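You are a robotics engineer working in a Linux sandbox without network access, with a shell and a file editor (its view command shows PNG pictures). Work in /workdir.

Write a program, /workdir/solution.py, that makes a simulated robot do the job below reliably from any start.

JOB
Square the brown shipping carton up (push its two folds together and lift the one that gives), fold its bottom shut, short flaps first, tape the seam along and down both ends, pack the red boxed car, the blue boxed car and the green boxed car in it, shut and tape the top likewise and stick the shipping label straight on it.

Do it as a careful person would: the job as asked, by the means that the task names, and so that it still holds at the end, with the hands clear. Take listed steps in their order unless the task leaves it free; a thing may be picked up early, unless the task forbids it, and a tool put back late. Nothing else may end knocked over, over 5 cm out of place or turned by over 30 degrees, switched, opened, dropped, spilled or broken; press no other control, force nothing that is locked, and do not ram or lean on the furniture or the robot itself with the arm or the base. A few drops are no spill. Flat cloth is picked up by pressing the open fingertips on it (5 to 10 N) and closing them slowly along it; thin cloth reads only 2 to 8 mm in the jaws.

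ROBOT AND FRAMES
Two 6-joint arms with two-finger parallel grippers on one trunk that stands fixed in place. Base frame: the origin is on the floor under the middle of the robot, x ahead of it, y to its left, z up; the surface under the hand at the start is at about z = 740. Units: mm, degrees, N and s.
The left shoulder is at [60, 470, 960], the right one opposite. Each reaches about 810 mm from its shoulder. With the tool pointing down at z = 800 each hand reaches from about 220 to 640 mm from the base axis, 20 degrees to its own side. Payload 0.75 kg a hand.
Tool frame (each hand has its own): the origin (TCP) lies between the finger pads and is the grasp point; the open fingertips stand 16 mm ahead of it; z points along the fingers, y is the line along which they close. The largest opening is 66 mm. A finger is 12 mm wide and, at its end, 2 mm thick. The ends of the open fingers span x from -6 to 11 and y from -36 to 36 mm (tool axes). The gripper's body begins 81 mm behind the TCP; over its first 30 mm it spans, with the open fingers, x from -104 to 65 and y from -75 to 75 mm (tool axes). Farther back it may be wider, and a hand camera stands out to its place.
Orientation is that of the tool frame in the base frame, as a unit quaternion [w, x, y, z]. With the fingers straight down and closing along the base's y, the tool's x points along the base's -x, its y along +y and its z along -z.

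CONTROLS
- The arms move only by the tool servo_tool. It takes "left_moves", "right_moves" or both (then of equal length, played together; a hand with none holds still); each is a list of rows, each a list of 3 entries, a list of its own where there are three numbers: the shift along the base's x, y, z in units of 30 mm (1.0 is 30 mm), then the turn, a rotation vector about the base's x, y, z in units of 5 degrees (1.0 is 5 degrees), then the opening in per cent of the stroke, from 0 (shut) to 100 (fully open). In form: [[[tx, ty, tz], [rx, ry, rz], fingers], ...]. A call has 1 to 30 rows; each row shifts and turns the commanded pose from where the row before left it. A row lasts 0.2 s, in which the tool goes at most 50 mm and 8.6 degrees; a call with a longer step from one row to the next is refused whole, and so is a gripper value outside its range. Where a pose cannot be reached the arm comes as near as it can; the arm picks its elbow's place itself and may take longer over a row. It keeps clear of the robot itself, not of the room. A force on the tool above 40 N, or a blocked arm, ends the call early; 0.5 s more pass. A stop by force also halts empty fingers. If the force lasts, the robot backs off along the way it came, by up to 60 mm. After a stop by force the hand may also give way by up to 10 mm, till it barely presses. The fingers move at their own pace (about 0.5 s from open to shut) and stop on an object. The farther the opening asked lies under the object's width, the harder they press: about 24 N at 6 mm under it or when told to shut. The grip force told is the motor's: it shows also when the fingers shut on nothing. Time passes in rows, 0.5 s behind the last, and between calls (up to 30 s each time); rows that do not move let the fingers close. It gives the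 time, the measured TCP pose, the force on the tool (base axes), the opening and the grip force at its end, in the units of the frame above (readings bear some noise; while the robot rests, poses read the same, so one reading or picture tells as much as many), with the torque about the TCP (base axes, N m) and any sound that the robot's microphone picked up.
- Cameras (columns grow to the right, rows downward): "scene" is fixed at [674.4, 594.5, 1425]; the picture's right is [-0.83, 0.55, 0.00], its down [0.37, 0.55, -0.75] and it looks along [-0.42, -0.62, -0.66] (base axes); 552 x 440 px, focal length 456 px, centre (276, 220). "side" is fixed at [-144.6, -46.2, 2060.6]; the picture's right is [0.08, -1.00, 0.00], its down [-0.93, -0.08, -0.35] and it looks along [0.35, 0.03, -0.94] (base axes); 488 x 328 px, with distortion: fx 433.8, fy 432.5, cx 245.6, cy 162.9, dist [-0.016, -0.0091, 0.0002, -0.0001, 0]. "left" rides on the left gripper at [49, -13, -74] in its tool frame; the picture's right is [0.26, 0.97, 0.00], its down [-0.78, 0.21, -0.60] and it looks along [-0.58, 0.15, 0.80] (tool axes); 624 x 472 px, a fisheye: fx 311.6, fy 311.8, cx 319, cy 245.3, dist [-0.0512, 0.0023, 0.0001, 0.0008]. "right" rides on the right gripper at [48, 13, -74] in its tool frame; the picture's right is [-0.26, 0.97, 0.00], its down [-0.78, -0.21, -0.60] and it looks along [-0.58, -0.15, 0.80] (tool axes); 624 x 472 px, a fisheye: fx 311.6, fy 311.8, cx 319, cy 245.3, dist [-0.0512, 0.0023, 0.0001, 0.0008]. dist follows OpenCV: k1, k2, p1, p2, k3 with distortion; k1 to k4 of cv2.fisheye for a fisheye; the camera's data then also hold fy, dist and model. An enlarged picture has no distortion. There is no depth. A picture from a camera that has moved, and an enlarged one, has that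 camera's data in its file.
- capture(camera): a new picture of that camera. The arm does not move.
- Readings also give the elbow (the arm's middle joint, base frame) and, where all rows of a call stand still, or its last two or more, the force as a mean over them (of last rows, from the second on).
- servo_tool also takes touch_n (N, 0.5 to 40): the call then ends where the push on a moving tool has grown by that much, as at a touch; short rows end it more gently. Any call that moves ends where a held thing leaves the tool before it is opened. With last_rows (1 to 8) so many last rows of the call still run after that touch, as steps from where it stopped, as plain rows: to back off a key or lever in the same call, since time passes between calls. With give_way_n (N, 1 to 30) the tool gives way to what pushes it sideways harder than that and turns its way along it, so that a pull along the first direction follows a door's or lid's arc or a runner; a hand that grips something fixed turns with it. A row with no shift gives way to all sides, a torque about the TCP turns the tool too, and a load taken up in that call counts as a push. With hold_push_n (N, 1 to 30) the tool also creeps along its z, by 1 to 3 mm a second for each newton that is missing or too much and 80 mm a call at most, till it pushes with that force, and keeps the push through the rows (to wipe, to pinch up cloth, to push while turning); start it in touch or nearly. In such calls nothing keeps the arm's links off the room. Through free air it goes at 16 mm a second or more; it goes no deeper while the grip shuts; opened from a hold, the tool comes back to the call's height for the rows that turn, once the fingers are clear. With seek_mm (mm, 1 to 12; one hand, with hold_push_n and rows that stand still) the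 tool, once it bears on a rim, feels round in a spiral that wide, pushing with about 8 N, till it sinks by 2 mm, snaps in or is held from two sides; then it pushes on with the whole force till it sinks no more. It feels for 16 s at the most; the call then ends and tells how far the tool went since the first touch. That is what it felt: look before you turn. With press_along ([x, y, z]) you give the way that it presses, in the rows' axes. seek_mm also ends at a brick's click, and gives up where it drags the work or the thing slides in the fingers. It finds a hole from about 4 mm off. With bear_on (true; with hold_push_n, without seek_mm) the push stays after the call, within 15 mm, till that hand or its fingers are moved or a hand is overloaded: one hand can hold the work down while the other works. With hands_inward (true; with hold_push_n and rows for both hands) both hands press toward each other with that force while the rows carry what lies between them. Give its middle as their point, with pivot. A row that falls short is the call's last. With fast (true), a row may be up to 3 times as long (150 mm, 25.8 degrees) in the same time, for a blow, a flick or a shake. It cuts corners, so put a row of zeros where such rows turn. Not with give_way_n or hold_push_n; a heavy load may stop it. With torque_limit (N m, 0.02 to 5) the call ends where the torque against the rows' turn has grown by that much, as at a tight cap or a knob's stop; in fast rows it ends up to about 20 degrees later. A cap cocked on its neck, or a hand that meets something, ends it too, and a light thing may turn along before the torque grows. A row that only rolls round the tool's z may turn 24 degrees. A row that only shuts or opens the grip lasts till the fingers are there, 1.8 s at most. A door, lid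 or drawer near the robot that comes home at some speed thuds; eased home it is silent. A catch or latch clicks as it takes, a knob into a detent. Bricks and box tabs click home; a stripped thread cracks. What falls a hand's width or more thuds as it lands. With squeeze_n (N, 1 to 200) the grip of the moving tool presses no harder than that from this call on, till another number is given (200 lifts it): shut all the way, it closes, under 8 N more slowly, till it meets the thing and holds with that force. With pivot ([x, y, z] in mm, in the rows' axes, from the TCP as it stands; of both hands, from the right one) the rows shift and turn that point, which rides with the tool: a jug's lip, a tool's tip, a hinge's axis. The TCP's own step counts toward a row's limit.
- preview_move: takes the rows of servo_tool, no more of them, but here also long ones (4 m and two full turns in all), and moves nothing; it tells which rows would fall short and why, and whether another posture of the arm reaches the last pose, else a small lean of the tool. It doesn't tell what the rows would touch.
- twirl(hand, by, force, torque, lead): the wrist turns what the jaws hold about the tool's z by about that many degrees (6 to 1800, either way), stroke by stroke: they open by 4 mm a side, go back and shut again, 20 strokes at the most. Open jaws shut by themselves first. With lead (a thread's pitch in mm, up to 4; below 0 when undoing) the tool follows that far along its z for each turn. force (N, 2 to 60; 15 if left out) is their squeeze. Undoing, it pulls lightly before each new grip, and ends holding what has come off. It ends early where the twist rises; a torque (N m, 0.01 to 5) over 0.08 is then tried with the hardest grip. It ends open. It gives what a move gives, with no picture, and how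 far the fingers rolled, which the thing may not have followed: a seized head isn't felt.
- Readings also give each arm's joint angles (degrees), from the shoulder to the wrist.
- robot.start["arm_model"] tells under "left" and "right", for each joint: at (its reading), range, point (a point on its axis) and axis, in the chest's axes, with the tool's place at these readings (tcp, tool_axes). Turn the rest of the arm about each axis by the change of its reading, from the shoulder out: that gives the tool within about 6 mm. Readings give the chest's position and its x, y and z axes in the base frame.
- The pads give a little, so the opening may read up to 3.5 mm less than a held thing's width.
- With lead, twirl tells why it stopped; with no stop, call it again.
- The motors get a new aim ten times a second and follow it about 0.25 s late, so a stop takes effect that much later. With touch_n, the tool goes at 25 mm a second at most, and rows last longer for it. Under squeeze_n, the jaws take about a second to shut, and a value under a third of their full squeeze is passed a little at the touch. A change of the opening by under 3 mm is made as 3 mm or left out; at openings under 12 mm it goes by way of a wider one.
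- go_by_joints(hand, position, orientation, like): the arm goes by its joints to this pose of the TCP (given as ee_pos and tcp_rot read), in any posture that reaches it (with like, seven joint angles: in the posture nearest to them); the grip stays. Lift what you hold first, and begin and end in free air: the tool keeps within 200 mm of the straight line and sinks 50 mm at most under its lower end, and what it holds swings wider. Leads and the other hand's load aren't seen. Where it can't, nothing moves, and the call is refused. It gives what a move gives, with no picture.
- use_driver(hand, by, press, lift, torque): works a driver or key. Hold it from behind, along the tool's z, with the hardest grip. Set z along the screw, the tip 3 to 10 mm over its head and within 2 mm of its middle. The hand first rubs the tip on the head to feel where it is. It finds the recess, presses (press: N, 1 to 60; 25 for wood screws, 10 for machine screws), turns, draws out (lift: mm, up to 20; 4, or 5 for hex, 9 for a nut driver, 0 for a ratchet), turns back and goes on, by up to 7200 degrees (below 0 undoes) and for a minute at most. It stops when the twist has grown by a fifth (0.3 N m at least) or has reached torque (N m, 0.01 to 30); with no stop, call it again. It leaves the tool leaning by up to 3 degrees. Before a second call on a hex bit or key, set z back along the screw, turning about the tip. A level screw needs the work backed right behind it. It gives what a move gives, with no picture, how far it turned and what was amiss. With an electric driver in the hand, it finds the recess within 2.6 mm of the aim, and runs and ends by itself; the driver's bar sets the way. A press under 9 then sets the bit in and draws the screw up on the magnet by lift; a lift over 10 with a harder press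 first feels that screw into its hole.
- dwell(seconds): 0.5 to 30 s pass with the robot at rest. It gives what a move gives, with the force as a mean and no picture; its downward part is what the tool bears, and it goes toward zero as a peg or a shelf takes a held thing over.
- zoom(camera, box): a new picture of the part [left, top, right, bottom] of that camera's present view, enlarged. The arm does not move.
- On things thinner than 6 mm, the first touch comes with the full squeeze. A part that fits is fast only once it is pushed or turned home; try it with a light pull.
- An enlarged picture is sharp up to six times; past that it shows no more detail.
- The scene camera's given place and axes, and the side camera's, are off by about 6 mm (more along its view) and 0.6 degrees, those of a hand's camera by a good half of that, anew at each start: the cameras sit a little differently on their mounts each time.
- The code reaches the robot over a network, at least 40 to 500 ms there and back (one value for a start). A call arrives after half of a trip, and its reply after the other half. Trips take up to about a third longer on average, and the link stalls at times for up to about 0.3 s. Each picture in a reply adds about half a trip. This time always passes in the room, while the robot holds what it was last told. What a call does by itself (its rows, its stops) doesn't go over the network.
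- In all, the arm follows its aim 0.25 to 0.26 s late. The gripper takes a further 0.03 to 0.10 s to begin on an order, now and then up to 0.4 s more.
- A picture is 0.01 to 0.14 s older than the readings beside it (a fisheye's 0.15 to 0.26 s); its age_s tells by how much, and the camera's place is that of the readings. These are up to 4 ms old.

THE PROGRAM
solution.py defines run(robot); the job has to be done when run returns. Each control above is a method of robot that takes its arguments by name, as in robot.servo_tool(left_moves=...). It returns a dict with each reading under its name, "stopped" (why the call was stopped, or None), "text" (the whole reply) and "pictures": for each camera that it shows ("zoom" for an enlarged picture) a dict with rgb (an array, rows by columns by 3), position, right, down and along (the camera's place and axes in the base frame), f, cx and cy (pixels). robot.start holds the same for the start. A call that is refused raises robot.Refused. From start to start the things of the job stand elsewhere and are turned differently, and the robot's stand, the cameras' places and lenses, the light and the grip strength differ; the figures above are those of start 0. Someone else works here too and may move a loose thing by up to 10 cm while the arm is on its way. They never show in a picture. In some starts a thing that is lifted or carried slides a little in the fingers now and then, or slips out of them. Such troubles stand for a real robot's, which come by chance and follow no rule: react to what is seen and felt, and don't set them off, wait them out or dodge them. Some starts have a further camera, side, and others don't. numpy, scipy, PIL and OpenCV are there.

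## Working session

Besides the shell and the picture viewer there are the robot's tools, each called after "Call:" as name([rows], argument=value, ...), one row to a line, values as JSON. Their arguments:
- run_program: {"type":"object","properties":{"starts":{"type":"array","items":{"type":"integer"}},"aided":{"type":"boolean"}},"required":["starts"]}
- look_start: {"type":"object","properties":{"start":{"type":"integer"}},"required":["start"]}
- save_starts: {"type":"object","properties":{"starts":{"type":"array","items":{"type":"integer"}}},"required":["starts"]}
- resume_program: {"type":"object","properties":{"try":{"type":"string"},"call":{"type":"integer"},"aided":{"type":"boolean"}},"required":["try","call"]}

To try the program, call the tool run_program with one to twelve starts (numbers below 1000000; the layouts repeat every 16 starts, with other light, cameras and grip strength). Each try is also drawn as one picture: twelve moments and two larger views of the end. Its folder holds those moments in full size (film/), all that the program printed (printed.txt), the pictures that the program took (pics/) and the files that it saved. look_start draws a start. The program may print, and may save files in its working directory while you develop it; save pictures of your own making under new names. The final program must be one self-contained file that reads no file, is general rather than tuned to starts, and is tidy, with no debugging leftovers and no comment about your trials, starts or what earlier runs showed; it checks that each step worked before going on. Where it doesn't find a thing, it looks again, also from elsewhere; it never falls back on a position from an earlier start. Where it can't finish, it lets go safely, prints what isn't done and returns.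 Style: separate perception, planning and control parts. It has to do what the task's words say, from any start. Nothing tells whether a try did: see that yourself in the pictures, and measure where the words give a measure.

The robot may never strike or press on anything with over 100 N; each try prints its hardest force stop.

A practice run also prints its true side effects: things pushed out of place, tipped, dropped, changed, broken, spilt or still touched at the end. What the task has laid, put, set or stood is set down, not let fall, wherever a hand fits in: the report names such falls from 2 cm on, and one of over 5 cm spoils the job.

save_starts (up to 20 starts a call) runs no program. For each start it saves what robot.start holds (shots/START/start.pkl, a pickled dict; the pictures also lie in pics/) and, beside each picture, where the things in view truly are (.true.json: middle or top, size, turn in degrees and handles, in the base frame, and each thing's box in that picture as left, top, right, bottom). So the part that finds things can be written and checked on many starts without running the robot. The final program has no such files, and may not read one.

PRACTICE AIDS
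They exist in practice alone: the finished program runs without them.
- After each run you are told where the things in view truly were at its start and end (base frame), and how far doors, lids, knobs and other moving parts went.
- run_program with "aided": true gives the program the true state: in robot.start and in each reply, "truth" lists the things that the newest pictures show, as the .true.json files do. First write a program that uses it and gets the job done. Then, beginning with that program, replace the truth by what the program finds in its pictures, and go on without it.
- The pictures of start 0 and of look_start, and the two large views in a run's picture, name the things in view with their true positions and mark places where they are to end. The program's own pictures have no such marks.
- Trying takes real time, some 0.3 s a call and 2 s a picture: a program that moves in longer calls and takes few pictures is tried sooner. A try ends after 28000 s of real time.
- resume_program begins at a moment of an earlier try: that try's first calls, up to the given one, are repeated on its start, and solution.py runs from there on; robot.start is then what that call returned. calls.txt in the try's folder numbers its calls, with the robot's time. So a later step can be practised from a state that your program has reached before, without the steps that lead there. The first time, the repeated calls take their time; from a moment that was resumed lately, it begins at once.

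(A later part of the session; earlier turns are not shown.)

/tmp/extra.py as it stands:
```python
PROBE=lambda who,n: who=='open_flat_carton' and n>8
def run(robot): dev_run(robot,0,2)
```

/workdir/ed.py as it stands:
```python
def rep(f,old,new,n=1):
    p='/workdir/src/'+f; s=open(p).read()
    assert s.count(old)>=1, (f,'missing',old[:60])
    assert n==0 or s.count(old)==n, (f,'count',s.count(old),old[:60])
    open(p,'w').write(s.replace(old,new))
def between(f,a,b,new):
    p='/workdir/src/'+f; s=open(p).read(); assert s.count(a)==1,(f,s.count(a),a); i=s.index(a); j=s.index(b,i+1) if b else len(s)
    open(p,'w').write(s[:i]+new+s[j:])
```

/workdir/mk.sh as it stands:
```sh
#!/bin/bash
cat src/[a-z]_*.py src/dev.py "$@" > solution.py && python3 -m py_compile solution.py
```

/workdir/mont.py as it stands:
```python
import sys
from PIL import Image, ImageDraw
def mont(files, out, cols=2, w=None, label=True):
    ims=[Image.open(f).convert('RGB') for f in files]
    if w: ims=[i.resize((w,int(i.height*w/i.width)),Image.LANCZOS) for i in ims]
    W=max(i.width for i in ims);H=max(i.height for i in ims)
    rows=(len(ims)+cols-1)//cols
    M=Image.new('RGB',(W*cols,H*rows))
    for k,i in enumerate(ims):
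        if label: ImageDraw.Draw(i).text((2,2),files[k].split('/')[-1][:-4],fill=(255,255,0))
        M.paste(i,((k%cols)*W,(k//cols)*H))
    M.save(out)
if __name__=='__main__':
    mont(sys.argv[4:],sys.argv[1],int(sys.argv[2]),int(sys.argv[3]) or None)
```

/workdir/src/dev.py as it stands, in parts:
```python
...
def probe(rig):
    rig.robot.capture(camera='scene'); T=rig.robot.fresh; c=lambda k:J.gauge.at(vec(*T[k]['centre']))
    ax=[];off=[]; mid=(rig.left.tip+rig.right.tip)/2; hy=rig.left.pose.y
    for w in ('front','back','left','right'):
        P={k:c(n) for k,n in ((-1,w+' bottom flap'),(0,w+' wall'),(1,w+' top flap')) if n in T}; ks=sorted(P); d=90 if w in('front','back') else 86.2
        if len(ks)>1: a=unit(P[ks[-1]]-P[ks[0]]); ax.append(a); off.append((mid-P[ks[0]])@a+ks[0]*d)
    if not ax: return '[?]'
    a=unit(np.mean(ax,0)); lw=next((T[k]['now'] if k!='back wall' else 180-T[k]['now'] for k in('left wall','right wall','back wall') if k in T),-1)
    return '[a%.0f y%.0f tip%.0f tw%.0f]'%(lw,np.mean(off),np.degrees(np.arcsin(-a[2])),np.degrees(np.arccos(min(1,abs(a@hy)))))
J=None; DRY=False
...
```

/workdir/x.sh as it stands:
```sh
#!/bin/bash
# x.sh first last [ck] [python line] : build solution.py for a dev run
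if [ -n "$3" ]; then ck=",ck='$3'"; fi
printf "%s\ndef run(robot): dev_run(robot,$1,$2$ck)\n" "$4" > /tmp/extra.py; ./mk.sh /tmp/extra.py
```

```bash
cd /workdir && for r in 093_start3 093_start5 093_start7 093_start12; do echo "== $r"; ls runs/$r | head -8 | tr '\n' ' '; echo; grep -A30 'STAGE 2' runs/$r/log.txt | cut -c1-900 | head -24; done
```

```text
== 093_start3
calls.txt film film.png log.txt pics printed.txt solution.py stage1.pkl 
STAGE 2 squaring the carton up call 68 clock 146.7 cpu 29
  chose place_flat_carton (350,-20,749)-95 14
  fit flat_stayed card 0072l,0073r (443,19,740)-104 d [-1.   0.4  1.4] a0.55 
   do place_flat_carton 2196 #83 (0,-1,1)/(1,-1,-1) (0,1,-4)/(0,0,-4) (0,1,-4)/(0,0,-4) (0,1,-4)/(0,0,-4) (-2,-1,-1)/(-5,-1,-5) (-3,-1,-1)/(-5,-1,-6) (-4,0,-1)/(-5,0,-6) (-5,1,-1)/(-4,0,-6) (-5,1,-2)/(-4,-1,-6) (-2,-2,0)/(0,2,0)
  spot card (360,50,740)-95
  fit find_flat card 0085l (359,52,740)-95 d [-0.9  2.2  0.3] a0.81 
  spot card (360,50,740)-95
  fit find_flat card 0085l,0088r (360,50,740)-95 d [-0.4  0.4 -0.3] a0.83 
  chose place_flat_carton (355,-21,749)-95 14
  chose best_standing (355,10,920)-108 8
  fit flat_stayed card 0094l,0095r (359,52,740)-96 d [-1.9 -0.1 -1. ] a0.59 
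   do open_flat_carton 2212 #96 (-1,0,-1)/(1,0,0)
   do open_flat_carton 2214 #101 (1,0,-1)/(-1,0,-2) (1,0,-1)/(-1,0,-2)
   do open_flat_carton 2219 #102 (0,1,0)/(0,0,0)
   do open_flat_carton 2221 #111 (-2,-4,0)/(0,2,2) (-4,-1,-1)/(-2,-1,1) (-2,2,-1)/(-2,4,1) (-2,1,0)/(-1,6,3) (-4,-2,-1)/(-4,8,2) (-7,-5,-1)/(-7,14,3)
  TROUBLE 122 a hand strayed from its way @ run:2792 square_up:2151 open_flat_carton:2223 perf:2717 perform:1599
   do open_flat_carton 2223 #123 (-10,-14,6)/(-6,11,3)[a2 y-24 tip0 tw1] (-12,-16,4)/(-10,14,5)[a2 y-24 tip-1 tw1] (-12,-13,2)/(-13,18,4)[a2 y-24 tip-1 tw1] (-6,-10,4)/(-16,21,3)[a2 y-31 tip29 tw1] (-4,-7,3)/(-19,23,1)[a2 y-37 tip62 tw4] (0,-4,1)/(-20,24,0)[a2 y-39 tip87 tw3]
  spot card (470,115,740)-65
  fit find_flat card 0127l (467,115,740)-64 d [-3.1  0.1  0.9] a0.70 
  spot card (490,120,740)-70
  fit find_flat card 0127l,0130r (467,117,740)-64 d [-23.3  -3.3   6.2] a0.39 
  spot card (490,120,740)-70
  fit find_flat card 0127l,0130r,0133l (467,117,740)-64 d [-23.3  -3.1   6. ] a0.35 
  chose place_flat_carton (440,-20,749)-75 -8
== 093_start5
calls.txt film film.png log.txt pics printed.txt solution.py stage1.pkl 
STAGE 2 squaring the carton up call 69 clock 144.6 cpu 27
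  chose place_flat_carton (380,-80,749)-105 14
  fit flat_stayed card 0075l,0076r (413,-7,740)-106 d [0.3 0.2 0.7] a0.52 
   do place_flat_carton 2196 #86 (-1,0,0)/(1,1,0) (-2,-2,-4)/(3,1,-2) (-3,-2,-3)/(3,1,-3) (-3,-2,-3)/(3,1,-3) (-6,-4,-2)/(-1,-1,-4) (-7,-6,-1)/(-5,-2,-5) (-9,-6,-1)/(-7,-2,-5) (-9,-6,-1)/(-7,-2,-5) (-7,-3,-2)/(-7,-2,-5) (-4,-1,1)/(-1,1,0)
  spot card (410,-5,740)-105
  fit find_flat card 0088l (409,-6,740)-105 d [-1.1 -1.3  0.3] a0.83 
  spot card (410,-5,740)-105
  fit find_flat card 0088l,0091r (409,-7,740)-106 d [-0.7 -2.4 -0.8] a0.85 
  chose place_flat_carton (380,-80,749)-105 14
  fit flat_stayed card 0098l,0099r (410,-7,740)-104 d [ 0.  -0.9  0.9] a0.56 
   do place_flat_carton 2196 #109 (1,-1,1)/(1,0,1) (0,-3,-6)/(0,0,-1) (0,-3,-5)/(0,0,-2) (0,-3,-5)/(0,0,-2) (-4,-4,-4)/(-4,-1,-3) (-6,-5,-3)/(-7,-2,-4) (-7,-6,-3)/(-9,-2,-4) (-7,-6,-3)/(-8,-2,-4) (-4,1,-7)/(-8,-2,-4) (-1,-1,-2)/(-3,1,0)
  spot card (405,-5,740)-105
  fit find_flat card 0111l (406,-8,740)-105 d [ 1.3 -3.   0.3] a0.83 
  spot card (405,-5,740)-105
  fit find_flat card 0111l,0114r (406,-8,740)-105 d [ 1.2 -2.9 -0.4] a0.82 
  chose place_flat_carton (389,-78,749)-105 8
  chose best_standing (355,10,920)-108 8
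  fit flat_stayed card 0120l,0121r (407,-8,740)-106 d [-0.1 -0.1 -1.4] a0.55 
   do open_flat_carton 2212 #122 (1,1,0)/(1,0,1)
   do open_flat_carton 2214 #127 (2,1,-1)/(-3,-1,-1) (2,1,-1)/(-3,-1,-1)
   do open_flat_carton 2219 #128 (2,1,0)/(1,1,3)
   do open_flat_carton 2221 #137 (-2,-1,-1)/(1,2,-1) (-3,2,-1)/(0,-1,-1) (-1,3,-1)/(-1,2,1) (-1,2,-1)/(-2,2,0) (-1,2,-2)/(-2,2,0) (-2,0,-2)/(-2,2,1)
   do open_flat_carton 2223 #167 (-4,-3,-2)/(-2,1,2)[a39 y-23 tip-0 tw0] (3,3,0)/(-1,-4,-1)[a54 y-22 tip0 tw0] (4,4,-1)/(3,-4,3)[a56 y-23 tip1 tw0] (0,5,-1)/(2,-5,0)[a60 y-24 tip30 tw0] (-1,2,-2)/(2,-4,-1)[a61 y-34 tip66 tw8] (-1,2,-2)/(2,-4,1)[a64 y-23 tip67 tw23] (-3,1,-5)/(0,-2,-2)[a66 y-6 tip69 tw21] (-1,2,-1)/(1,-2,0)[a94 y-7 tip84 tw6] (0,1,0)/(2,-3,0)[a114 y-7 tip84 tw6] (-1,-1,1)/(2,-1,0)[a127 y-7 tip83 tw7] (0,-3,1)/(-3,3,-1)[a135 y-7 tip83 tw7] (0,0,0)/(1,-2,1)[a117 y-11 tip85 tw5] (0,0,-1)/(1,0,0)[a102 y-26 tip90 tw0] (-1,-1,-1)/(-1,0,0)[a92 y-25 tip90 tw1] (0,0,-2)/(-2,0,-1)[a90 y-29 tip90 tw1]
  carton 0169l,0171r (355,10,920)-108 d (0,0,0) (0,0,0,1) skew1 a0.88 | ftf=1.3 ltf=-1.4 lw=89.9 err(-3,0) 0
== 093_start7
calls.txt film film.png log.txt pics printed.txt solution.py stage1.pkl 
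STAGE 2 squaring the carton up call 69 clock 150.0 cpu 29
  chose place_flat_carton (490,-13,749)-98 13
  chose best_standing (355,10,920)-108 7
  fit flat_stayed card 0072l,0073r (500,58,740)-99 d [-0.6 -0.2 -0.7] a0.58 
   do open_flat_carton 2212 #74 (0,2,-1)/(0,0,-1)
   do open_flat_carton 2214 #77 (0,-1,0)/(1,0,-1) (0,-1,0)/(0,0,-1)
   do open_flat_carton 2219 #78 (0,0,-1)/(0,0,2)
   do open_flat_carton 2221 #87 (-4,-6,0)/(-1,1,-2) (-4,-1,-1)/(-3,-1,-2) (-2,2,-1)/(-2,2,-1) (-1,2,-1)/(-3,3,-2) (-2,1,-1)/(-4,3,-1) (-2,1,-2)/(-3,2,-3)
  TROUBLE 102 a hand strayed from its way @ run:2792 square_up:2151 open_flat_carton:2223 perf:2717 perform:1599
   do open_flat_carton 2223 #103 (-2,-2,1)/(-5,4,-2)[a40 y-21 tip-0 tw0] (2,7,-1)/(2,-4,-1)[a58 y-20 tip1 tw1] (1,6,-1)/(3,-5,-1)[a60 y-21 tip0 tw0] (1,5,-3)/(5,-5,-2)[a62 y-25 tip30 tw1] (0,4,-2)/(3,-4,-3)[a64 y-40 tip61 tw8] (-2,2,-2)/(2,-4,-7)[a65 y-40 tip80 tw10] (-5,1,-6)/(-1,-6,-28)[a69 y-33 tip82 tw9] (0,1,0)/(-9,3,-30)[a89 y-38 tip87 tw3]
  spot card (455,-30,740)-70
  fit find_flat card 0107l (446,-41,740)-66 d [ -9.  -10.9   4.1] a0.15 
  spot card (325,210,740)-90
  fit find_flat card 0107l,0110r (313,210,740)-87 d [-12.3  -0.    3.2] a0.28 
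  spot card (325,195,740)-85
  fit find_flat card 0107l,0110r,0113l (298,197,740)-81 d [-26.7   1.5   4. ] a0.06 
  spot card (340,190,740)-90
  fit find_flat card 0107l,0110r,0113l,0116r (310,208,740)-85 d [-30.3  18.    4.8] a0.16 
  TROUBLE 117 it does not stand square @ _run_module_as_main:203 _run_code:88 <module>:74 run:2792 square_up:2159
GAVE UP Trouble('it does not stand square')
== 093_start12
calls.txt film film.png log.txt pics printed.txt solution.py stage1.pkl 
STAGE 2 squaring the carton up call 70 clock 148.3 cpu 30
  chose place_flat_carton (364,-79,749)-97 14
  chose best_standing (355,-25,920)-108 12
  fit flat_stayed card 0075l,0076r (373,-8,740)-98 d [-0.2 -0.3 -1. ] a0.59 
   do open_flat_carton 2212 #77 (0,-2,-3)/(0,-1,1)
   do open_flat_carton 2214 #82 (-1,1,-1)/(0,1,-1) (-1,1,-1)/(0,1,-1)
   do open_flat_carton 2219 #83 (-1,1,0)/(1,-1,2)
   do open_flat_carton 2221 #92 (-2,-4,0)/(0,1,1) (-1,1,-1)/(-2,-1,0) (0,3,-1)/(-4,3,0) (0,2,-1)/(-4,4,0) (-1,0,-1)/(-4,8,2) (-3,-2,-1)/(-6,13,3)
  TROUBLE 105 a hand strayed from its way @ run:2792 square_up:2151 open_flat_carton:2223 perf:2717 perform:1599
   do open_flat_carton 2223 #106 (-4,-2,0)/(-3,2,1)[a38 y-27 tip-0 tw0] (1,4,1)/(1,-3,-1)[a53 y-25 tip0 tw1] (2,5,-1)/(1,-3,-1)[a56 y-24 tip1 tw1] (1,3,-2)/(1,-5,-2)[a58 y-25 tip31 tw1] (0,2,-1)/(2,-5,-3)[a62 y-43 tip63 tw8] (-2,1,-2)/(1,-7,-8)[a64 y-42 tip81 tw9] (-5,-1,-4)/(-3,-8,-29)[a68 y-34 tip83 tw7]
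  spot card (295,-105,740)-90
  fit find_flat card 0110l (295,-115,740)-91 d [  0.4 -10.3  -0.7] a0.39 
  spot card (295,-75,740)-90
  fit find_flat card 0110l,0113r (260,38,740)-77 d [-35.3 112.9  13.4] a0.07 
  spot card (265,105,740)-90
  fit find_flat card 0110l,0113r,0116l (295,76,740)-90 d [ 30.  -28.9   0.4] a0.19 
  spot card (480,465,740)-95
  fit find_flat card 0110l,0113r,0116l,0119r (489,469,740)-96 d [ 9.4  4.2 -1. ] a0.08 
  TROUBLE 120 it does not stand square @ _run_module_as_main:203 _run_code:88 <module>:74 run:2792 square_up:2159
GAVE UP Trouble('it does not stand square')
```

```bash
cd /workdir && ls runs/092_start7 | tr '\n' ' ' | cut -c1-900; echo; grep -n "do open_flat" runs/092_start7/log.txt | cut -c1-800; tail -3 runs/092_start7/solution.py | cut -c1-300; cat src/g_post.py; cat src/f_space.py
```

```text
calls.txt f00left.png f00scene.png f01left.png f01scene.png f02left.png f02scene.png f03left.png f03scene.png f04left.png f04scene.png f05left.png f05scene.png f06left.png f06scene.png f07left.png f07scene.png f08left.png f08scene.png f09left.png f09scene.png f10left.png f10scene.png f11left.png f11scene.png f12left.png f12scene.png f13left.png f13scene.png film film.png log.txt pics printed.txt solution.py stage3.pkl v0072left.view v0073right.view v0103left.view v0105right.view 

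5:   do open_flat_carton 2215 #74 (0,1,-2)/(1,-1,0)
6:   do open_flat_carton 2217 #77 (1,-1,0)/(-2,-1,-1) (0,-1,0)/(-2,0,-1)
7:   do open_flat_carton 2222 #78 (1,0,-1)/(0,0,2)
8:   do open_flat_carton 2224 #87 (-4,-6,0)/(-2,1,-1) (-4,-1,-1)/(-3,-1,-1) (-1,3,-1)/(-2,4,1) (-1,3,-1)/(-4,7,2) (-3,-1,-1)/(-4,8,2) (-4,-4,-2)/(-9,14,0)
9:   do open_flat_carton 2226 #101 (-8,-14,4)/(-5,11,4) (-2,0,3)/(-1,1,0) (1,4,0)/(2,-4,-1) (1,3,0)/(2,-4,-3) (3,4,0)/(3,-5,-2) (1,2,1)/(4,-5,-2) (-2,0,-3)/(2,-3,-4) (1,1,-2)/(3,-2,-2) (-1,0,-1)/(1,0,-1) (-6,-6,2)/(-8,11,1) (1,2,-1)/(3,-3,-1) (1,2,-2)/(2,-2,-3) (0,1,-1)/(-1,1,-2) (0,1,-1)/(0,1,-1)
    return job
FILM=lambda who,n: n>8; CAMS=['left','scene']
def run(robot): dev_run(robot,2,2,ck='091_start7')


# ---------------------------------------------------------------- planning: postures

DOWN = rot_y(180)
HAND_CORNERS = np.array([(x, y, z) for x in (-104, 65) for y in (-75, 75) for z in (-81, -140)]
                        + [(0, y, 16) for y in (-36, 36)], float)


def rest_joints(side):
    """A posture out of the way, high over the arm's own side."""
    pose = Pose((300, -430 * SIDE[side], 1040), rot_z(15 * SIDE[side]) @ DOWN)
    return arm_solutions(side, pose)[0]


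def looking_poses(side, target, elevation, distance, bearing, above=12.0):
    """Tool poses, rolled all round, whose camera sees a target from one direction, above the picture's middle."""
    eye = target + distance * turn(heading(bearing - 90), elevation) @ heading(bearing)
    along = unit(target - eye)
    for roll in range(0, 360, 30):
        right = unit(np.cross(heading(roll) + 0.01 * EZ, along))
        pose = Pose(eye, np.column_stack([right, np.cross(along, right), along])) @ hand_camera(side).inv()
        yield pose.turned(pose.y, -above, about=eye)


def view_posture(room, present, target, distance, elevation, unlike, toward):
    """A posture near the present one that sees a target about as asked: not from some bearings, if may be from one."""
    found = []
    for rise, stretch in ((0, 1.0), (-12, 1.0), (15, 1.0), (0, 1.25), (-20, 1.25), (20, 1.25)):
        for direction in range(0, 360, 20):
            cost = 2 * abs(rise) + 150 * (stretch - 1) + sum(4 * max(0, 60 - abs(wrap(direction - b))) for b in unlike)
            cost += 0 if toward is None else 3 * abs(wrap(direction - toward))
            for pose in looking_poses(room.side, target, elevation + rise, distance * stretch, direction, 18.0):
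                found += [(cost + np.abs(q - present) @ vec(.5, .5, .5, .5, .3, .3) + 100 * (q[4] * present[4] < 0), q)
                          for q in room.errors.solutions(pose)
                          if joint_margin(q) > 10 and abs(q[3]) < 110 and q[4] > 15 and q[2] > 40]
    return next((q for _, q in sorted(found, key=lambda pair: pair[0]) if room.gaps(q).min() > 30), None)


def survey_postures(side, carton, count):
    """Postures, as unlike as may be, from which a hand's camera sees the whole flat carton."""
    middle = carton.at(SHORT / 2, 0, 10)
    found = []
    for bearing in range(0, 360, 30):
        for elevation, distance in ((85, 290), (62, 290), (42, 330), (65, 380)):
            for pose in looking_poses(side, middle, elevation, distance, bearing):
                corners = pose.at(HAND_CORNERS)
                if (corners[:, 2].min() < TABLE + 140 or carton.local(corners)[:, 1].max() > 170
                        or corners[:, 0].max() > max(580, middle[0] + 150)):
                    continue
                found += [q for q in arm_solutions(side, pose)
                          if joint_margin(q) > 12 and abs(q[3]) < 80 and abs(q[4]) > 15 and q[2] > 40]
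    found = np.array(found)
    scaled = found * vec(2, 1.5, 1, 1, 1, 0.5)
    chosen = [int(np.abs(found[:, 3:] - vec(0, 70, 0)).sum(1).argmin())]
    while len(chosen) < count:
        chosen.append(int(np.linalg.norm(scaled[:, None] - scaled[chosen], axis=2).min(1).argmax()))
    tour = chosen[:1]
    while len(tour) < count:
        tour.append(min(set(chosen) - set(tour), key=lambda k: np.abs(found[k] - found[tour[-1]]).max()))
    return found[tour]


# ---------------------------------------------------------------- planning: room and routes

class Box:
    """A block about the origin of a frame."""

    def __init__(self, frame, size):
        self.frame, self.half = frame, np.asarray(size, float) / 2

    @classmethod
    def between(cls, frame, low, high):
        return cls(frame @ Pose(np.add(low, high) / 2), np.subtract(high, low))

    def balls(self, spacing=22.0):
        """Balls (x, y, z, radius) that fill the block."""
        radius = min(self.half.min(), spacing * 0.7)
        axes = [np.linspace(-h, h, int(np.ceil(2 * h / spacing)) + 1) for h in self.half - radius]
        points = self.frame.at(np.stack(np.meshgrid(*axes), -1).reshape(-1, 3))
        return np.column_stack([points, np.full(len(points), radius)])


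FIXTURES = {"table": Box.between(Pose(), (150, -1500, 600), (1500, 1500, TABLE)),
            "robot": Box.between(Pose(), (-400, -700, 700), (178, 700, 848)),
            "table left": Box.between(Pose(), (150, 620, 700), (1500, 1500, TABLE + 60)),
            "table right": Box.between(Pose(), (150, -1500, 700), (1500, -560, TABLE + 60))}


def hand_balls(side, opening):
    """Balls (x, y, z, radius) that make up a hand, in its tool's frame."""
    finger = [(0, 1.2, 15.5, 1.5), (7, 1.2, 15.5, 1.5), (-1, 3, 8, 3.3), (7, 3, 8, 3.3), (-4, 6, -3, 6), (7, 6, -3, 6),
              (-7, 10, -17, 9), (7, 10, -17, 9), (-10, 15, -34, 12), (9, 15, -34, 12), (-15, 18, -56, 13),
              (16, 18, -56, 13)]
    balls = [(x, s * (opening / 2 + y), z, r) for x, y, z, r in finger for s in (-1, 1)]
    balls += [(x, y, -86, 18) for x in (-15, 8) for y in np.linspace(-60, 60, 7)]
    balls += [(-52, 0, -110, 20), (-72, 0, -100, 24), (-84, 0, -108, 24), (28, 10 * SIDE[side], -84, 10),
              (48.5, 13 * SIDE[side], -74, 14)]
    return np.array(balls + [(0, 0, z, 35) for z in (-120, -147, -174, -198)], float)


def placed(pose, balls):
    return np.column_stack([pose.at(balls[:, :3]), balls[:, 3]])


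def arm_balls(side, joints, errors, hand):
    """Balls that make up an arm with its hand, in the base frame."""
    elbow, wrist, tool = arm_chain(side, joints + errors.zeros)
    links = np.concatenate([np.linspace(wrist, elbow, 9)[1:], np.linspace(elbow, shoulder(side), 6)[1:3]])
    return np.concatenate([placed(tool, hand), np.column_stack([links, np.full(len(links), 36.0)])])


class Room:
    """What one arm has to keep clear of: blocks, and the balls of the other arm."""

    def __init__(self, side, errors, hand, boxes, balls=None):
        self.side, self.errors, self.hand, self.balls = side, errors, hand, balls
        self.boxes, self.names = boxes, list(boxes)
        self.axes = np.array([box.frame.R for box in boxes.values()])
        self.middles = np.array([box.frame.p for box in boxes.values()])[:, None]
        self.halves = np.array([box.half for box in boxes.values()])[:, None]

    def block_gaps(self, balls):
        beyond = np.abs((balls[:, :3] - self.middles) @ self.axes) - self.halves
        outside = np.sqrt((np.maximum(beyond, 0) ** 2).sum(-1)) + np.minimum(beyond.max(-1), 0)
        return (outside - balls[:, 3]).min(1)

    def gaps(self, joints):
        """The least distance to each block and, last, to the other arm."""
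        own, other = arm_balls(self.side, joints, self.errors, self.hand), np.inf
        if self.balls is not None:
            other = (cdist(own[:, :3], self.balls[:, :3]) - own[:, 3:] - self.balls[:, 3]).min()
        return np.append(self.block_gaps(own), other)

    def follow(self, poses, joints):
        """The postures along a row of tool poses; None where a joint's end or the straight wrist is met."""
        postures = []
        for pose in poses:
            following = self.errors.joints(pose, joints)
            if (following is None or joint_margin(following) < 3 or following[2] < 22 or abs(following[4]) < WRIST_BENT
                    or np.abs(following - joints).max() > 45):
                return None
            postures.append(following)
            joints = following
        return postures

    def best_posture(self, poses, present):
        """The posture at the first of these poses from which the arm follows them best, and the room it then has."""
        poses = [a.toward(b, share) for a, b in zip(poses, poses[1:] + poses[-1:])
                 for share in np.arange(0, 1, 1 / np.ceil(max(np.divide(a.gap(b), (40, 15))) + 1e-6))]
        best = (None, -np.inf)
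        for first in self.errors.solutions(poses[0]):
            postures = self.follow(poses, first)
            if postures:
                score = min(min(self.gaps(q).min(), 2 * joint_margin(q), q[2] - 20, 2 * abs(q[4]) - 10, 30)
                            for q in postures)
                score -= np.abs(first - present).sum() / 200 + 10 * (first[4] < 0)
                best = max(best, (first, score), key=lambda pair: pair[1])
        return best

    def route(self, start, goal, margin=28.0):
        """Postures that lead from start to goal, as far from all things as margin or the two ends; else None."""
        ends = [(q, self.gaps(q)) for q in (start, goal)]
        reach = vec(9, 9, 7, 4, 4.5, 2.5)

        def free(q):
            needed = np.min([np.maximum(gaps - 1.5, -8) + 0.2 * max(0, np.linalg.norm((q - end) * reach) - 25)
                             for end, gaps in ends], axis=0)
            return q[2] > 21 and (self.gaps(q) >= np.minimum(margin, needed)).all()

        def joined(a, b):
            count = int(np.linalg.norm((b - a) * reach) / 20) + 2
            shares = np.linspace(0, 1, count)[1:]
            return all(free(a + share * (b - a)) for share in np.append(shares[count // 2::4], shares))

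        return [goal] if joined(start, goal) else self.shortened(self.searched(start, goal, joined, reach), joined)

    def exits(self, joints):
        """Postures straight above and behind the tool."""
        tool = self.errors.tool(joints)
        found = [self.errors.joints(tool.shifted(way * mm), joints)
                 for mm in (60, 130) for way in (EZ, -tool.z, unit(EZ - tool.z))]
        return [q for q in found if q is not None and joint_margin(q) > 2 and q[4] * joints[4] > 0]

    def searched(self, start, goal, joined, reach):
        """Grow a tree of postures from either end till they meet."""
        trees = [[[end]] + [[end, q] for q in self.exits(end) if joined(end, q)] for end in (start, goal)]
        for out, home in product(*trees):
            if joined(out[-1], home[-1]):
                return out + home[::-1]
        chance = np.random.default_rng(1)
        low = np.maximum(np.minimum(start, goal) - vec(35, 45, 45, 60, 50, 50), JOINT_LOW + vec(3, 3, 22, 3, 3, 3))
        high = np.minimum(np.maximum(start, goal) + vec(20, 15, 30, 60, 50, 50), JOINT_HIGH - vec(3, 3, 20, 3, 3, 3))

        def nearest(tree, q):
            return tree[int(np.linalg.norm((np.array([branch[-1] for branch in tree]) - q) * reach, axis=1).argmin())]

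        for attempt in range(1500):
            grown, other = trees[attempt % 2], trees[1 - attempt % 2]
            toward = chance.uniform(low, high)
            branch = nearest(grown, toward)
            step = toward - branch[-1]
            q = branch[-1] + step * min(1, chance.uniform(40, 260) / np.linalg.norm(step * reach))
            if joined(branch[-1], q):
                grown.append(branch + [q])
                meeting = nearest(other, q)
                if joined(q, meeting[-1]):
                    return (grown[-1] + meeting[::-1])[::-1 if attempt % 2 else 1]
        return None

    @staticmethod
    def shortened(path, joined):
        if path is None:
            return None
        at, kept = 0, []
        while at < len(path) - 1:
            at = next((k for k in range(len(path) - 1, at + 1, -1) if joined(path[at], path[k])), at + 1)
            kept.append(path[at])
        return kept
```

```bash
cd /workdir && sed -n 95,247p src/a_geom.py
```

```text
    def local(self, points):
        return (np.asarray(points, float) - self.p) @ self.R

    def shifted(self, *by):
        return Pose(self.p + np.asarray(by[0] if len(by) == 1 else by, float), self.R)

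    def advanced(self, mm):
        return self.shifted(self.z * mm)

    def turned(self, axis, degrees, about=None):
        about = self.p if about is None else np.asarray(about, float)
        R = turn(axis, degrees)
        return Pose(about + R @ (self.p - about), R @ self.R)

    def toward(self, other, share):
        return Pose(self.p + share * (other.p - self.p),
                    from_rotvec(share * to_rotvec(other.R @ self.R.T)) @ self.R)

    def gap(self, other):
        """Distance (mm) and angle (degrees) to another pose."""
        return (float(np.linalg.norm(other.p - self.p)),
                float(np.linalg.norm(to_rotvec(other.R @ self.R.T))))

    x = property(lambda self: self.R[:, 0])
    y = property(lambda self: self.R[:, 1])
    z = property(lambda self: self.R[:, 2])


# ---------------------------------------------------------------- arm kinematics

SIDES = ("left", "right")
SIDE = {"left": -1.0, "right": 1.0}
UPPER_ARM, UPPER_BEND, FOREARM, HAND = 305.9, 11.31, 300.0, 199.7
WRIST_BENT = 9.0
JOINT_LOW = vec(-175, -104, 2, -175, -105, -175)
JOINT_HIGH = vec(175, 70, 178, 175, 126, 175)


def shoulder(side):
    return vec(60, -470 * SIDE[side], 960)


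def rot_y(degrees):
    c, s = np.cos(np.radians(degrees)), np.sin(np.radians(degrees))
    return np.array([[c, 0, s], [0, 1, 0], [-s, 0, c]])


def rot_z(degrees):
    c, s = np.cos(np.radians(degrees)), np.sin(np.radians(degrees))
    return np.array([[c, -s, 0], [s, c, 0], [0, 0, 1]])


def arm_chain(side, q):
    """Elbow, wrist and tool pose for six joint angles."""
    s = SIDE[side]
    base = rot_z(s * q[0])
    elbow = shoulder(side) + base @ rot_y(q[1] + UPPER_BEND)[:, 2] * UPPER_ARM
    fore = base @ rot_y(q[1] + q[2])
    wrist = elbow + fore[:, 2] * FOREARM
    R = fore @ rot_z(s * q[3]) @ rot_y(q[4]) @ rot_z(s * q[5])
    return elbow, wrist, Pose(wrist + R[:, 2] * HAND, R)


def arm_solutions(side, pose):
    """Both wrist postures that give a tool pose, joint limits aside; none beyond the reach."""
    s = SIDE[side]
    w = pose.p - pose.z * HAND - shoulder(side)
    reach = np.linalg.norm(w)
    cos_bend = (reach ** 2 - UPPER_ARM ** 2 - FOREARM ** 2) / (2 * UPPER_ARM * FOREARM)
    if abs(cos_bend) >= 1:
        return []
    bend = np.arccos(cos_bend)
    lean = np.arctan2(np.hypot(w[0], w[1]), w[2]) - np.arctan2(
        FOREARM * np.sin(bend), UPPER_ARM + FOREARM * np.cos(bend))
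    q0, q1, q2 = yaw_of(w), np.degrees(lean) - UPPER_BEND, np.degrees(bend) + UPPER_BEND
    M = (rot_z(q0) @ rot_y(q1 + q2)).T @ pose.R
    q4 = np.degrees(np.arccos(np.clip(M[2, 2], -1, 1)))
    q3 = np.degrees(np.arctan2(M[1, 2], M[0, 2]))
    q5 = np.degrees(np.arctan2(M[2, 1], -M[2, 0]))
    return [vec(s * q0, q1, q2, s * q3, q4, s * q5),
            vec(s * q0, q1, q2, wrap(s * q3 + 180), -q4, wrap(s * q5 + 180))]


def joint_axes(side, q):
    """Each joint's axis and a point on it; also the tool's pose."""
    elbow, wrist, tool = arm_chain(side, q)
    s, root = SIDE[side], shoulder(side)
    base = rot_z(s * q[0])
    fore = base @ rot_y(q[1] + q[2])
    axes = np.array([s * EZ, base[:, 1], base[:, 1], s * fore[:, 2], fore @ rot_z(s * q[3])[:, 1], s * tool.z])
    return axes, np.array([root, root, elbow, wrist, wrist, wrist]), tool


def levers(side, q, point):
    """Torque on each joint (N m) for each newton along x, y and z at a point of the tool."""
    axes, pivots, tool = joint_axes(side, q)
    return np.cross(axes, tool.at(point) - pivots) / 1000


def own_weight(side, q):
    """What the arm's weight puts on each joint (N m)."""
    axes, pivots, tool = joint_axes(side, q)
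    root, elbow, wrist = pivots[1:4]
    masses = [(0.8, root + 0.7 * (elbow - root), 1), (0.75, elbow + 0.6 * (wrist - elbow), 2),
              (0.75, tool.at(-8, 0, -115), 5)]
    return sum(np.cross(axes, centre - pivots)[:, 2] * -9.81 * kg * (np.arange(6) <= last)
               for kg, centre, last in masses) / 1000


def joint_margin(q):
    return float(min((q - JOINT_LOW).min(), (JOINT_HIGH - q).min()))


def nearest_joints(side, pose, joints):
    solutions = arm_solutions(side, pose)
    if not solutions:
        return None
    return min(solutions, key=lambda q: np.abs(wrap(q - joints)).sum())


def nudge(values):
    """A small rigid motion from three shifts (mm) and three turns (degrees)."""
    return Pose(values[:3], from_rotvec(values[3:6]))


class ArmErrors:
    """How an arm truly differs from its readings: joint zeros, camera mount and foot."""

    SPREAD = vec(1.5, .5, .5, 2, 3, 2.5, 3, 3, 3, .35, .35, .35, 3, 3, 2, .25, .25)

    def __init__(self, side, values=None):
        self.side = side
        self.values = np.zeros(len(self.SPREAD)) if values is None else np.array(values)
        self.zeros = self.values[:6]
        self.mount = nudge(self.values[6:12])
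        foot = Pose(shoulder(side))
        self.foot = foot @ nudge(np.append(self.values[12:], 0.0)) @ foot.inv()

    def tool(self, joints):
        """The true tool pose at these joint readings."""
        return self.foot @ arm_chain(self.side, joints + self.zeros)[2]

    def camera(self, view):
        """The true pose of the hand's camera when it took a picture."""
        return self.tool(view.joints) @ view.mount @ self.mount

    def solutions(self, pose):
        """The joint readings at which the tool truly has this pose."""
        return [wrap(q - self.zeros) for q in arm_solutions(self.side, self.foot.inv() @ pose)]

    def joints(self, pose, near):
        solutions = self.solutions(pose)
        return min(solutions, key=lambda q: np.abs(wrap(q - near)).sum()) if solutions else None
```

```bash
cd /workdir && python3 mont.py m.png 4 400 runs/092_start7/f0{1,2,3,4,5,6,7,8}left.png && sed -n '/^STANDING/,/^def standing/p' runs/092_start7/solution.py
```

```text
(no output)
```

View /workdir/m.png

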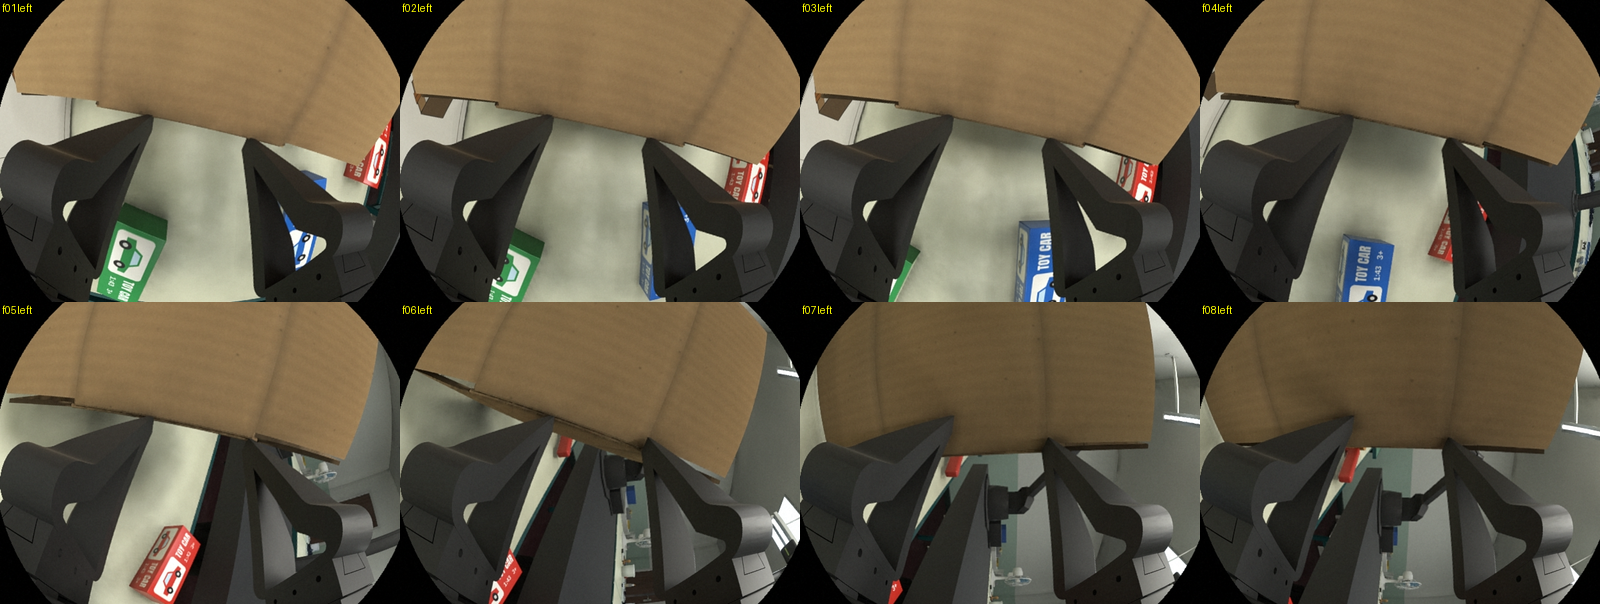

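```bash
cd /workdir && PYTHONPATH=. python3 - <<'E'
from ed import *
rep('dev.py',"off.append((mid-P[ks[0]])@a+ks[0]*d)","off.append([(r.tip-P[ks[0]])@a+ks[0]*d for r in (rig.left,rig.right)])")
rep('dev.py',"return '[a%.0f y%.0f tip%.0f tw%.0f]'%(lw,np.mean(off),","return '[t%.0f a%.0f y%.0f,%.0f tip%.0f tw%.0f]'%(rig.robot.clock,lw,*np.mean(off,0),")
E
./x.sh 2 2 093_start7 "PROBE=lambda who,n: who=='open_flat_carton' and n>8
STANDING=[(45, 6, 60, 25, 0, 0), (50, 5.5, 110, 42, 0, 0.1), (52, 5.5, 180, 52, 0, 0.3)]+[(54, 5.5, 230, 52, 30, 0.6)]*5+[(54, 5.5, 230, 52, 45, 0.7)]*5+[(54, 5.5, 230, 52, 60, 0.85)]*4+[(54, 5.5, 230, 52, 90, 1)]*3+[(54, 5.5, 230, 52, 60, 0.85)]
Job.square_up=lambda s: s.open_flat_carton()
Watch.see_carton=lambda s:None"; grep "STAGE 2" runs/093_start7/log.txt
```

```text
STAGE 2 squaring the carton up call 69 clock 150.0 cpu 29
```

Call:
resume_program(try="093_start7", call=69, aided=true)

```text
start 7: the program ran to its end; ended at 150 s after 0 calls; force stops 0; side effects: none; picture: runs/094_start7/film.png
truly, at the start (base frame, mm): brown shipping carton middle [497.0, 52.0, 742.0], turned -98.0 degrees; red boxed car middle [245.0, 134.0, 761.0], turned -101.0 degrees; brown shipping carton inside top [451.0, 59.0, 816.0], turned -98.0 degrees; blue boxed car middle [378.0, 247.0, 761.0], turned -83.0 degrees; green boxed car middle [567.0, 296.0, 761.0], turned 70.0 degrees; shipping label middle [592.0, -358.0, 815.0], turned -96.0 degrees; brown shipping carton back bottom flap middle [387.0, -78.0, 751.0], turned to 0.0 degrees (shut 90.0, open 0.0); brown shipping carton left bottom flap middle [416.0, 92.0, 748.0], turned to 0.0 degrees (shut 90.0, open 0.0); brown shipping carton back wall middle [476.0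, -91.0, 751.0], turned to 178.0 degrees (shut 90.0, open 0.0); brown shipping carton front bottom flap middle [408.0, 65.0, 742.0], turned to 0.0 degrees (shut 90.0, open 0.0); brown shipping carton left wall middle [501.0, 80.0, 748.0], turned to 2.0 degrees (shut 90.0, open 0.0); brown shipping carton back top flap middle [566.0, -104.0, 751.0], turned to 0.0 degrees (shut 90.0, open 0.0); brown shipping carton left top flap middle [587.0, 67.0, 748.0], turned to 0.0 degrees (shut 90.0, open 0.0); brown shipping carton front top flap middle [587.0, 39.0, 742.0], turned to 0.0 degrees (shut 90.0, open 0.0); red tape gun middle [315.0, -392.0, 769.0], turned -68.0 degrees; carton leaflet middle [736.0, -24.0, 873.0], turned -88.0 degrees
truly, at the end (base frame, mm): brown shipping carton middle [497.0, 52.0, 742.0], turned -98.0 degrees; red boxed car middle [245.0, 134.0, 761.0], turned -101.0 degrees; brown shipping carton inside top [451.0, 59.0, 816.0], turned -98.0 degrees; blue boxed car middle [378.0, 247.0, 761.0], turned -83.0 degrees; green boxed car middle [567.0, 296.0, 761.0], turned 70.0 degrees; shipping label middle [592.0, -358.0, 815.0], turned -96.0 degrees; red tape gun middle [315.0, -392.0, 769.0], turned -68.0 degrees; label feeder middle [618.0, -361.0, 777.0], turned -96.0 degrees; brown shipping carton left wall middle [501.0, 80.0, 748.0], turned to 2.0 degrees (shut 90.0, open 0.0); brown shipping carton left top flap middle [587.0, 67.0, 748.0], turned to 0.0 degrees (shut 90.0, open 0.0); brown shipping carton right wall middle [472.0, -119.0, 744.0], turned to 2.0 degrees (shut 90.0, open 0.0); brown shipping carton left bottom flap middle [416.0, 92.0, 748.0], turned to 0.0 degrees (shut 90.0, open 0.0); brown shipping carton right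 bottom flap middle [387.0, -106.0, 744.0], turned to -0.0 degrees (shut 90.0, open 0.0); cavity insert middle [385.0, -650.0, 753.0], turned 86.0 degrees; guide pillar middle [305.0, -645.0, 775.0], turned -90.0 degrees; cavity insert middle [460.0, -650.0, 753.0], turned -87.0 degrees
truly, parts that move: brown shipping carton back bottom flap turns from 90 (shut) to 0 (open) degrees: 0 at the start, 0 to 0 on the way, 0 at the end; brown shipping carton left bottom flap turns from 90 (shut) to 0 (open) degrees: 0 at the start, 0 to 0 on the way, 0 at the end; brown shipping carton back wall turns from 90 (shut) to 0 (open) degrees: 178 at the start, 178 to 178 on the way, 178 at the end; brown shipping carton front bottom flap turns from 90 (shut) to 0 (open) degrees: 0 at the start, 0 to 0 on the way, 0 at the end; brown shipping carton left wall turns from 90 (shut) to 0 (open) degrees: 2 at the start, 2 to 2 on the way, 2 at the end; brown shipping carton back top flap turns from 90 (shut) to 0 (open) degrees: 0 at the start, 0 to 0 on the way, 0 at the end; brown shipping carton left top flap turns from 90 (shut) to 0 (open) degrees: 0 at the start, 0 to 0 on the way, 0 at the end; brown shipping carton front top flap turns from 90 (shut) to 0 (open) degrees: 0 at the start, 0 to 0 on the way, 0 at the end
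```

```bash
cd /workdir && cat runs/094_start7/log.txt | cut -c1-600 | head; cat runs/094_start7/printed.txt | head; ls runs/093_start7/*.pkl; cat mk.sh; tail -4 runs/094_start7/solution.py | cut -c1-200
```

```text
STAGE 2 squaring the carton up call 69 clock 150.0 cpu 1
  chose best_standing None -inf
  rated best_standing (380,10,920)-108 56 22 -inf
  rated best_standing (405,10,920)-108 59 22 -inf
  TROUBLE 69 there is no room for it @ _run_code:88 <module>:74 run:2795 <lambda>:2793 open_flat_carton:2208
GAVE UP Trouble('there is no room for it')
runs/093_start7/stage1.pkl
runs/093_start7/stage2.pkl
#!/bin/bash
cat src/[a-z]_*.py src/dev.py "$@" > solution.py && python3 -m py_compile solution.py
STANDING=[(45, 6, 60, 25, 0, 0), (50, 5.5, 110, 42, 0, 0.1), (52, 5.5, 180, 52, 0, 0.3)]+[(54, 5.5, 230, 52, 30, 0.6)]*5+[(54, 5.5, 230, 52, 45, 0.7)]*5+[(54, 5.5, 230, 52, 60, 0.85)]*4+[(54, 5.5, 230
Job.square_up=lambda s: s.open_flat_carton()
Watch.see_carton=lambda s:None
def run(robot): dev_run(robot,2,2,ck='093_start7')
```

```bash
cd /workdir && ./x.sh 2 2 093_start7 "PROBE=lambda who,n: who=='open_flat_carton' and n>8
STANDING=[(45, 6, 60, 25, 0, 0), (50, 5.5, 110, 42, 0, 0.1), (52, 5.5, 160, 52, 0, 0.3)]+[(54, 5.5, 190, 52, 30, 0.6)]*5+[(54, 5.5, 195, 52, 45, 0.72)]*5+[(54, 5.5, 197, 52, 60, 0.85)]*5+[(54, 5.5, 190, 52, 30, 0.6)]
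Job.square_up=lambda s: s.open_flat_carton()
Watch.see_carton=lambda s:None"
```

```text
(no output)
```

Call:
resume_program(try="093_start7", call=69, aided=true)

```text
start 7: the program ran to its end; ended at 215 s after 60 calls; force stops 0; side effects: ship carton is still touched; ship carton back is still touched; ship carton left is still touched; ship carton back bottom is still touched; ship carton right bottom is still touched; picture: runs/095_start7/film.png
truly, at the start (base frame, mm): brown shipping carton middle [497.0, 52.0, 742.0], turned -98.0 degrees; red boxed car middle [245.0, 134.0, 761.0], turned -101.0 degrees; brown shipping carton inside top [451.0, 59.0, 816.0], turned -98.0 degrees; blue boxed car middle [378.0, 247.0, 761.0], turned -83.0 degrees; green boxed car middle [567.0, 296.0, 761.0], turned 70.0 degrees; shipping label middle [592.0, -358.0, 815.0], turned -96.0 degrees; brown shipping carton back bottom flap middle [387.0, -78.0, 751.0], turned to 0.0 degrees (shut 90.0, open 0.0); brown shipping carton left bottom flap middle [416.0, 92.0, 748.0], turned to 0.0 degrees (shut 90.0, open 0.0); brown shipping carton back wall middle [476.0, -91.0, 751.0], turned to 178.0 degrees (shut 90.0, open 0.0); brown shipping carton front bottom flap middle [408.0, 65.0, 742.0], turned to 0.0 degrees (shut 90.0, open 0.0); brown shipping carton left wall middle [501.0, 80.0, 748.0], turned to 2.0 degrees (shut 90.0, open 0.0); brown shipping carton back top flap middle [566.0, -104.0, 751.0], turned to 0.0 degrees (shut 90.0, open 0.0); brown shipping carton left top flap middle [587.0, 67.0, 748.0], turned to 0.0 degrees (shut 90.0, open 0.0); brown shipping carton front top flap middle [587.0, 39.0, 742.0], turned to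 0.0 degrees (shut 90.0, open 0.0); red tape gun middle [315.0, -392.0, 769.0], turned -68.0 degrees; carton leaflet middle [736.0, -24.0, 873.0], turned -88.0 degrees
truly, at the end (base frame, mm): brown shipping carton middle [393.0, 63.0, 877.0], turned -100.0 degrees; red boxed car middle [245.0, 134.0, 761.0], turned -101.0 degrees; brown shipping carton inside top [419.0, 26.0, 952.0], turned -100.0 degrees; blue boxed car middle [378.0, 247.0, 761.0], turned -83.0 degrees; green boxed car middle [567.0, 296.0, 761.0], turned 70.0 degrees; shipping label middle [592.0, -358.0, 815.0], turned -96.0 degrees; brown shipping carton right bottom flap middle [366.0, -100.0, 924.0], turned to -0.0 degrees (shut 90.0, open 0.0); brown shipping carton left wall middle [456.0, 101.0, 940.0], turned to 63.6 degrees (shut 90.0, open 0.0); brown shipping carton right wall middle [420.0, -82.0, 859.0], turned to 63.6 degrees (shut 90.0, open 0.0); brown shipping carton left bottom flap middle [401.0, 83.0, 1005.0], turned to 0.0 degrees (shut 90.0, open 0.0); brown shipping carton back bottom flap middle [427.0, -63.0, 990.0], turned to 0.0 degrees (shut 90.0, open 0.0); brown shipping carton back wall middle [483.0, -44.0, 923.0], turned to 116.4 degrees (shut 90.0, open 0.0); brown shipping carton front bottom flap middle [336.0, 45.0, 944.0], turned to 0.0 degrees (shut 90.0, open 0.0); brown shipping carton left top flap middle [510.0, 119.0, 876.0], turned to 0.0 degrees (shut 90.0, open 0.0); brown shipping carton front top flap middle [449.0, 82.0, 809.0], turned to -1.1 degrees (shut 90.0, open 0.0); brown shipping carton right top flap middle [475.0, -64.0, 795.0], turned to -0.0 degrees (shut 90.0, open 0.0)
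truly, parts that move: brown shipping carton back bottom flap turns from 90 (shut) to 0 (open) degrees: 0 at the start, 0 to 0 on the way, 0 at the end; brown shipping carton left bottom flap turns from 90 (shut) to 0 (open) degrees: 0 at the start, 0 to 0 on the way, 0 at the end; brown shipping carton back wall turns from 90 (shut) to 0 (open) degrees: 178 at the start, 115.7 to 178 on the way, 116.4 at the end; brown shipping carton front bottom flap turns from 90 (shut) to 0 (open) degrees: 0 at the start, 0 to 0 on the way, 0 at the end; brown shipping carton left wall turns from 90 (shut) to 0 (open) degrees: 2 at the start, 2 to 64.3 on the way, 63.6 at the end; brown shipping carton back top flap turns from 90 (shut) to 0 (open) degrees: 0 at the start, 0 to 0 on the way, 0 at the end; brown shipping carton left top flap turns from 90 (shut) to 0 (open) degrees: 0 at the start, 0 to 0 on the way, 0 at the end; brown shipping carton front top flap turns from 90 (shut) to 0 (open) degrees: 0 at the start, -1.1 to 0.1 on the way, -1.1 at the end
```

```bash
cd /workdir && r=$(ls runs | tail -1); cat runs/$r/log.txt | tail -4 | sed 's/\] /]\n/g' | cut -c1-200 | head -40
```

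```text
   do open_flat_carton 2219 #81 (0,0,0)/(-1,0,0)
   do open_flat_carton 2221 #90 (-2,-2,-1)/(-1,3,1) (-3,0,-1)/(-2,1,1) (-2,3,-1)/(-3,5,2) (-1,3,-1)/(-3,7,3) (-3,0,-1)/(-7,10,1) (-6,-6,-1)/(-8,12,0)
   do open_flat_carton 2223 #128 (-8,-14,5)/(-6,10,2)[t184 a11 y-25,-28 tip1 tw0]
(3,8,-1)/(1,-5,-1)[t186 a59 y-26,-22 tip1 tw1]
(3,7,-1)/(4,-6,-3)[t188 a61 y-25,-24 tip1 tw1]
(1,5,-1)/(4,-7,-2)[t191 a63 y-26,-30 tip30 tw1]
(2,5,-1)/(4,-7,-2)[t192 a63 y-26,-32 tip30 tw1]
(2,5,-1)/(4,-7,-2)[t194 a63 y-26,-32 tip30 tw1]
(2,5,-1)/(4,-7,-2)[t195 a63 y-26,-32 tip31 tw1]
(2,5,-1)/(4,-7,-2)[t196 a63 y-26,-33 tip31 tw2]
(0,5,-2)/(3,-6,-2)[t198 a64 y-26,-57 tip59 tw15]
(0,5,-2)/(3,-6,-2)[t200 a64 y-25,-58 tip59 tw15]
(0,5,-2)/(3,-7,-2)[t201 a64 y-25,-58 tip59 tw15]
(0,5,-2)/(3,-7,-2)[t202 a64 y-25,-58 tip59 tw16]
(0,5,-2)/(3,-7,-2)[t204 a64 y-25,-58 tip59 tw16]
(0,4,-2)/(4,-5,-3)[t206 a63 y-25,-64 tip69 tw13]
(0,4,-2)/(4,-6,-3)[t207 a63 y-25,-64 tip69 tw13]
(0,4,-2)/(4,-6,-3)[t208 a63 y-25,-64 tip69 tw13]
(0,4,-2)/(4,-6,-3)[t210 a63 y-26,-64 tip69 tw13]
(0,4,-2)/(4,-6,-3)[t211 a63 y-26,-64 tip69 tw13]
(3,4,0)/(4,-7,-1)[t214 a64 y-25,-62 tip48 tw20]
END call 129 clock 215.1 cpu 2
```

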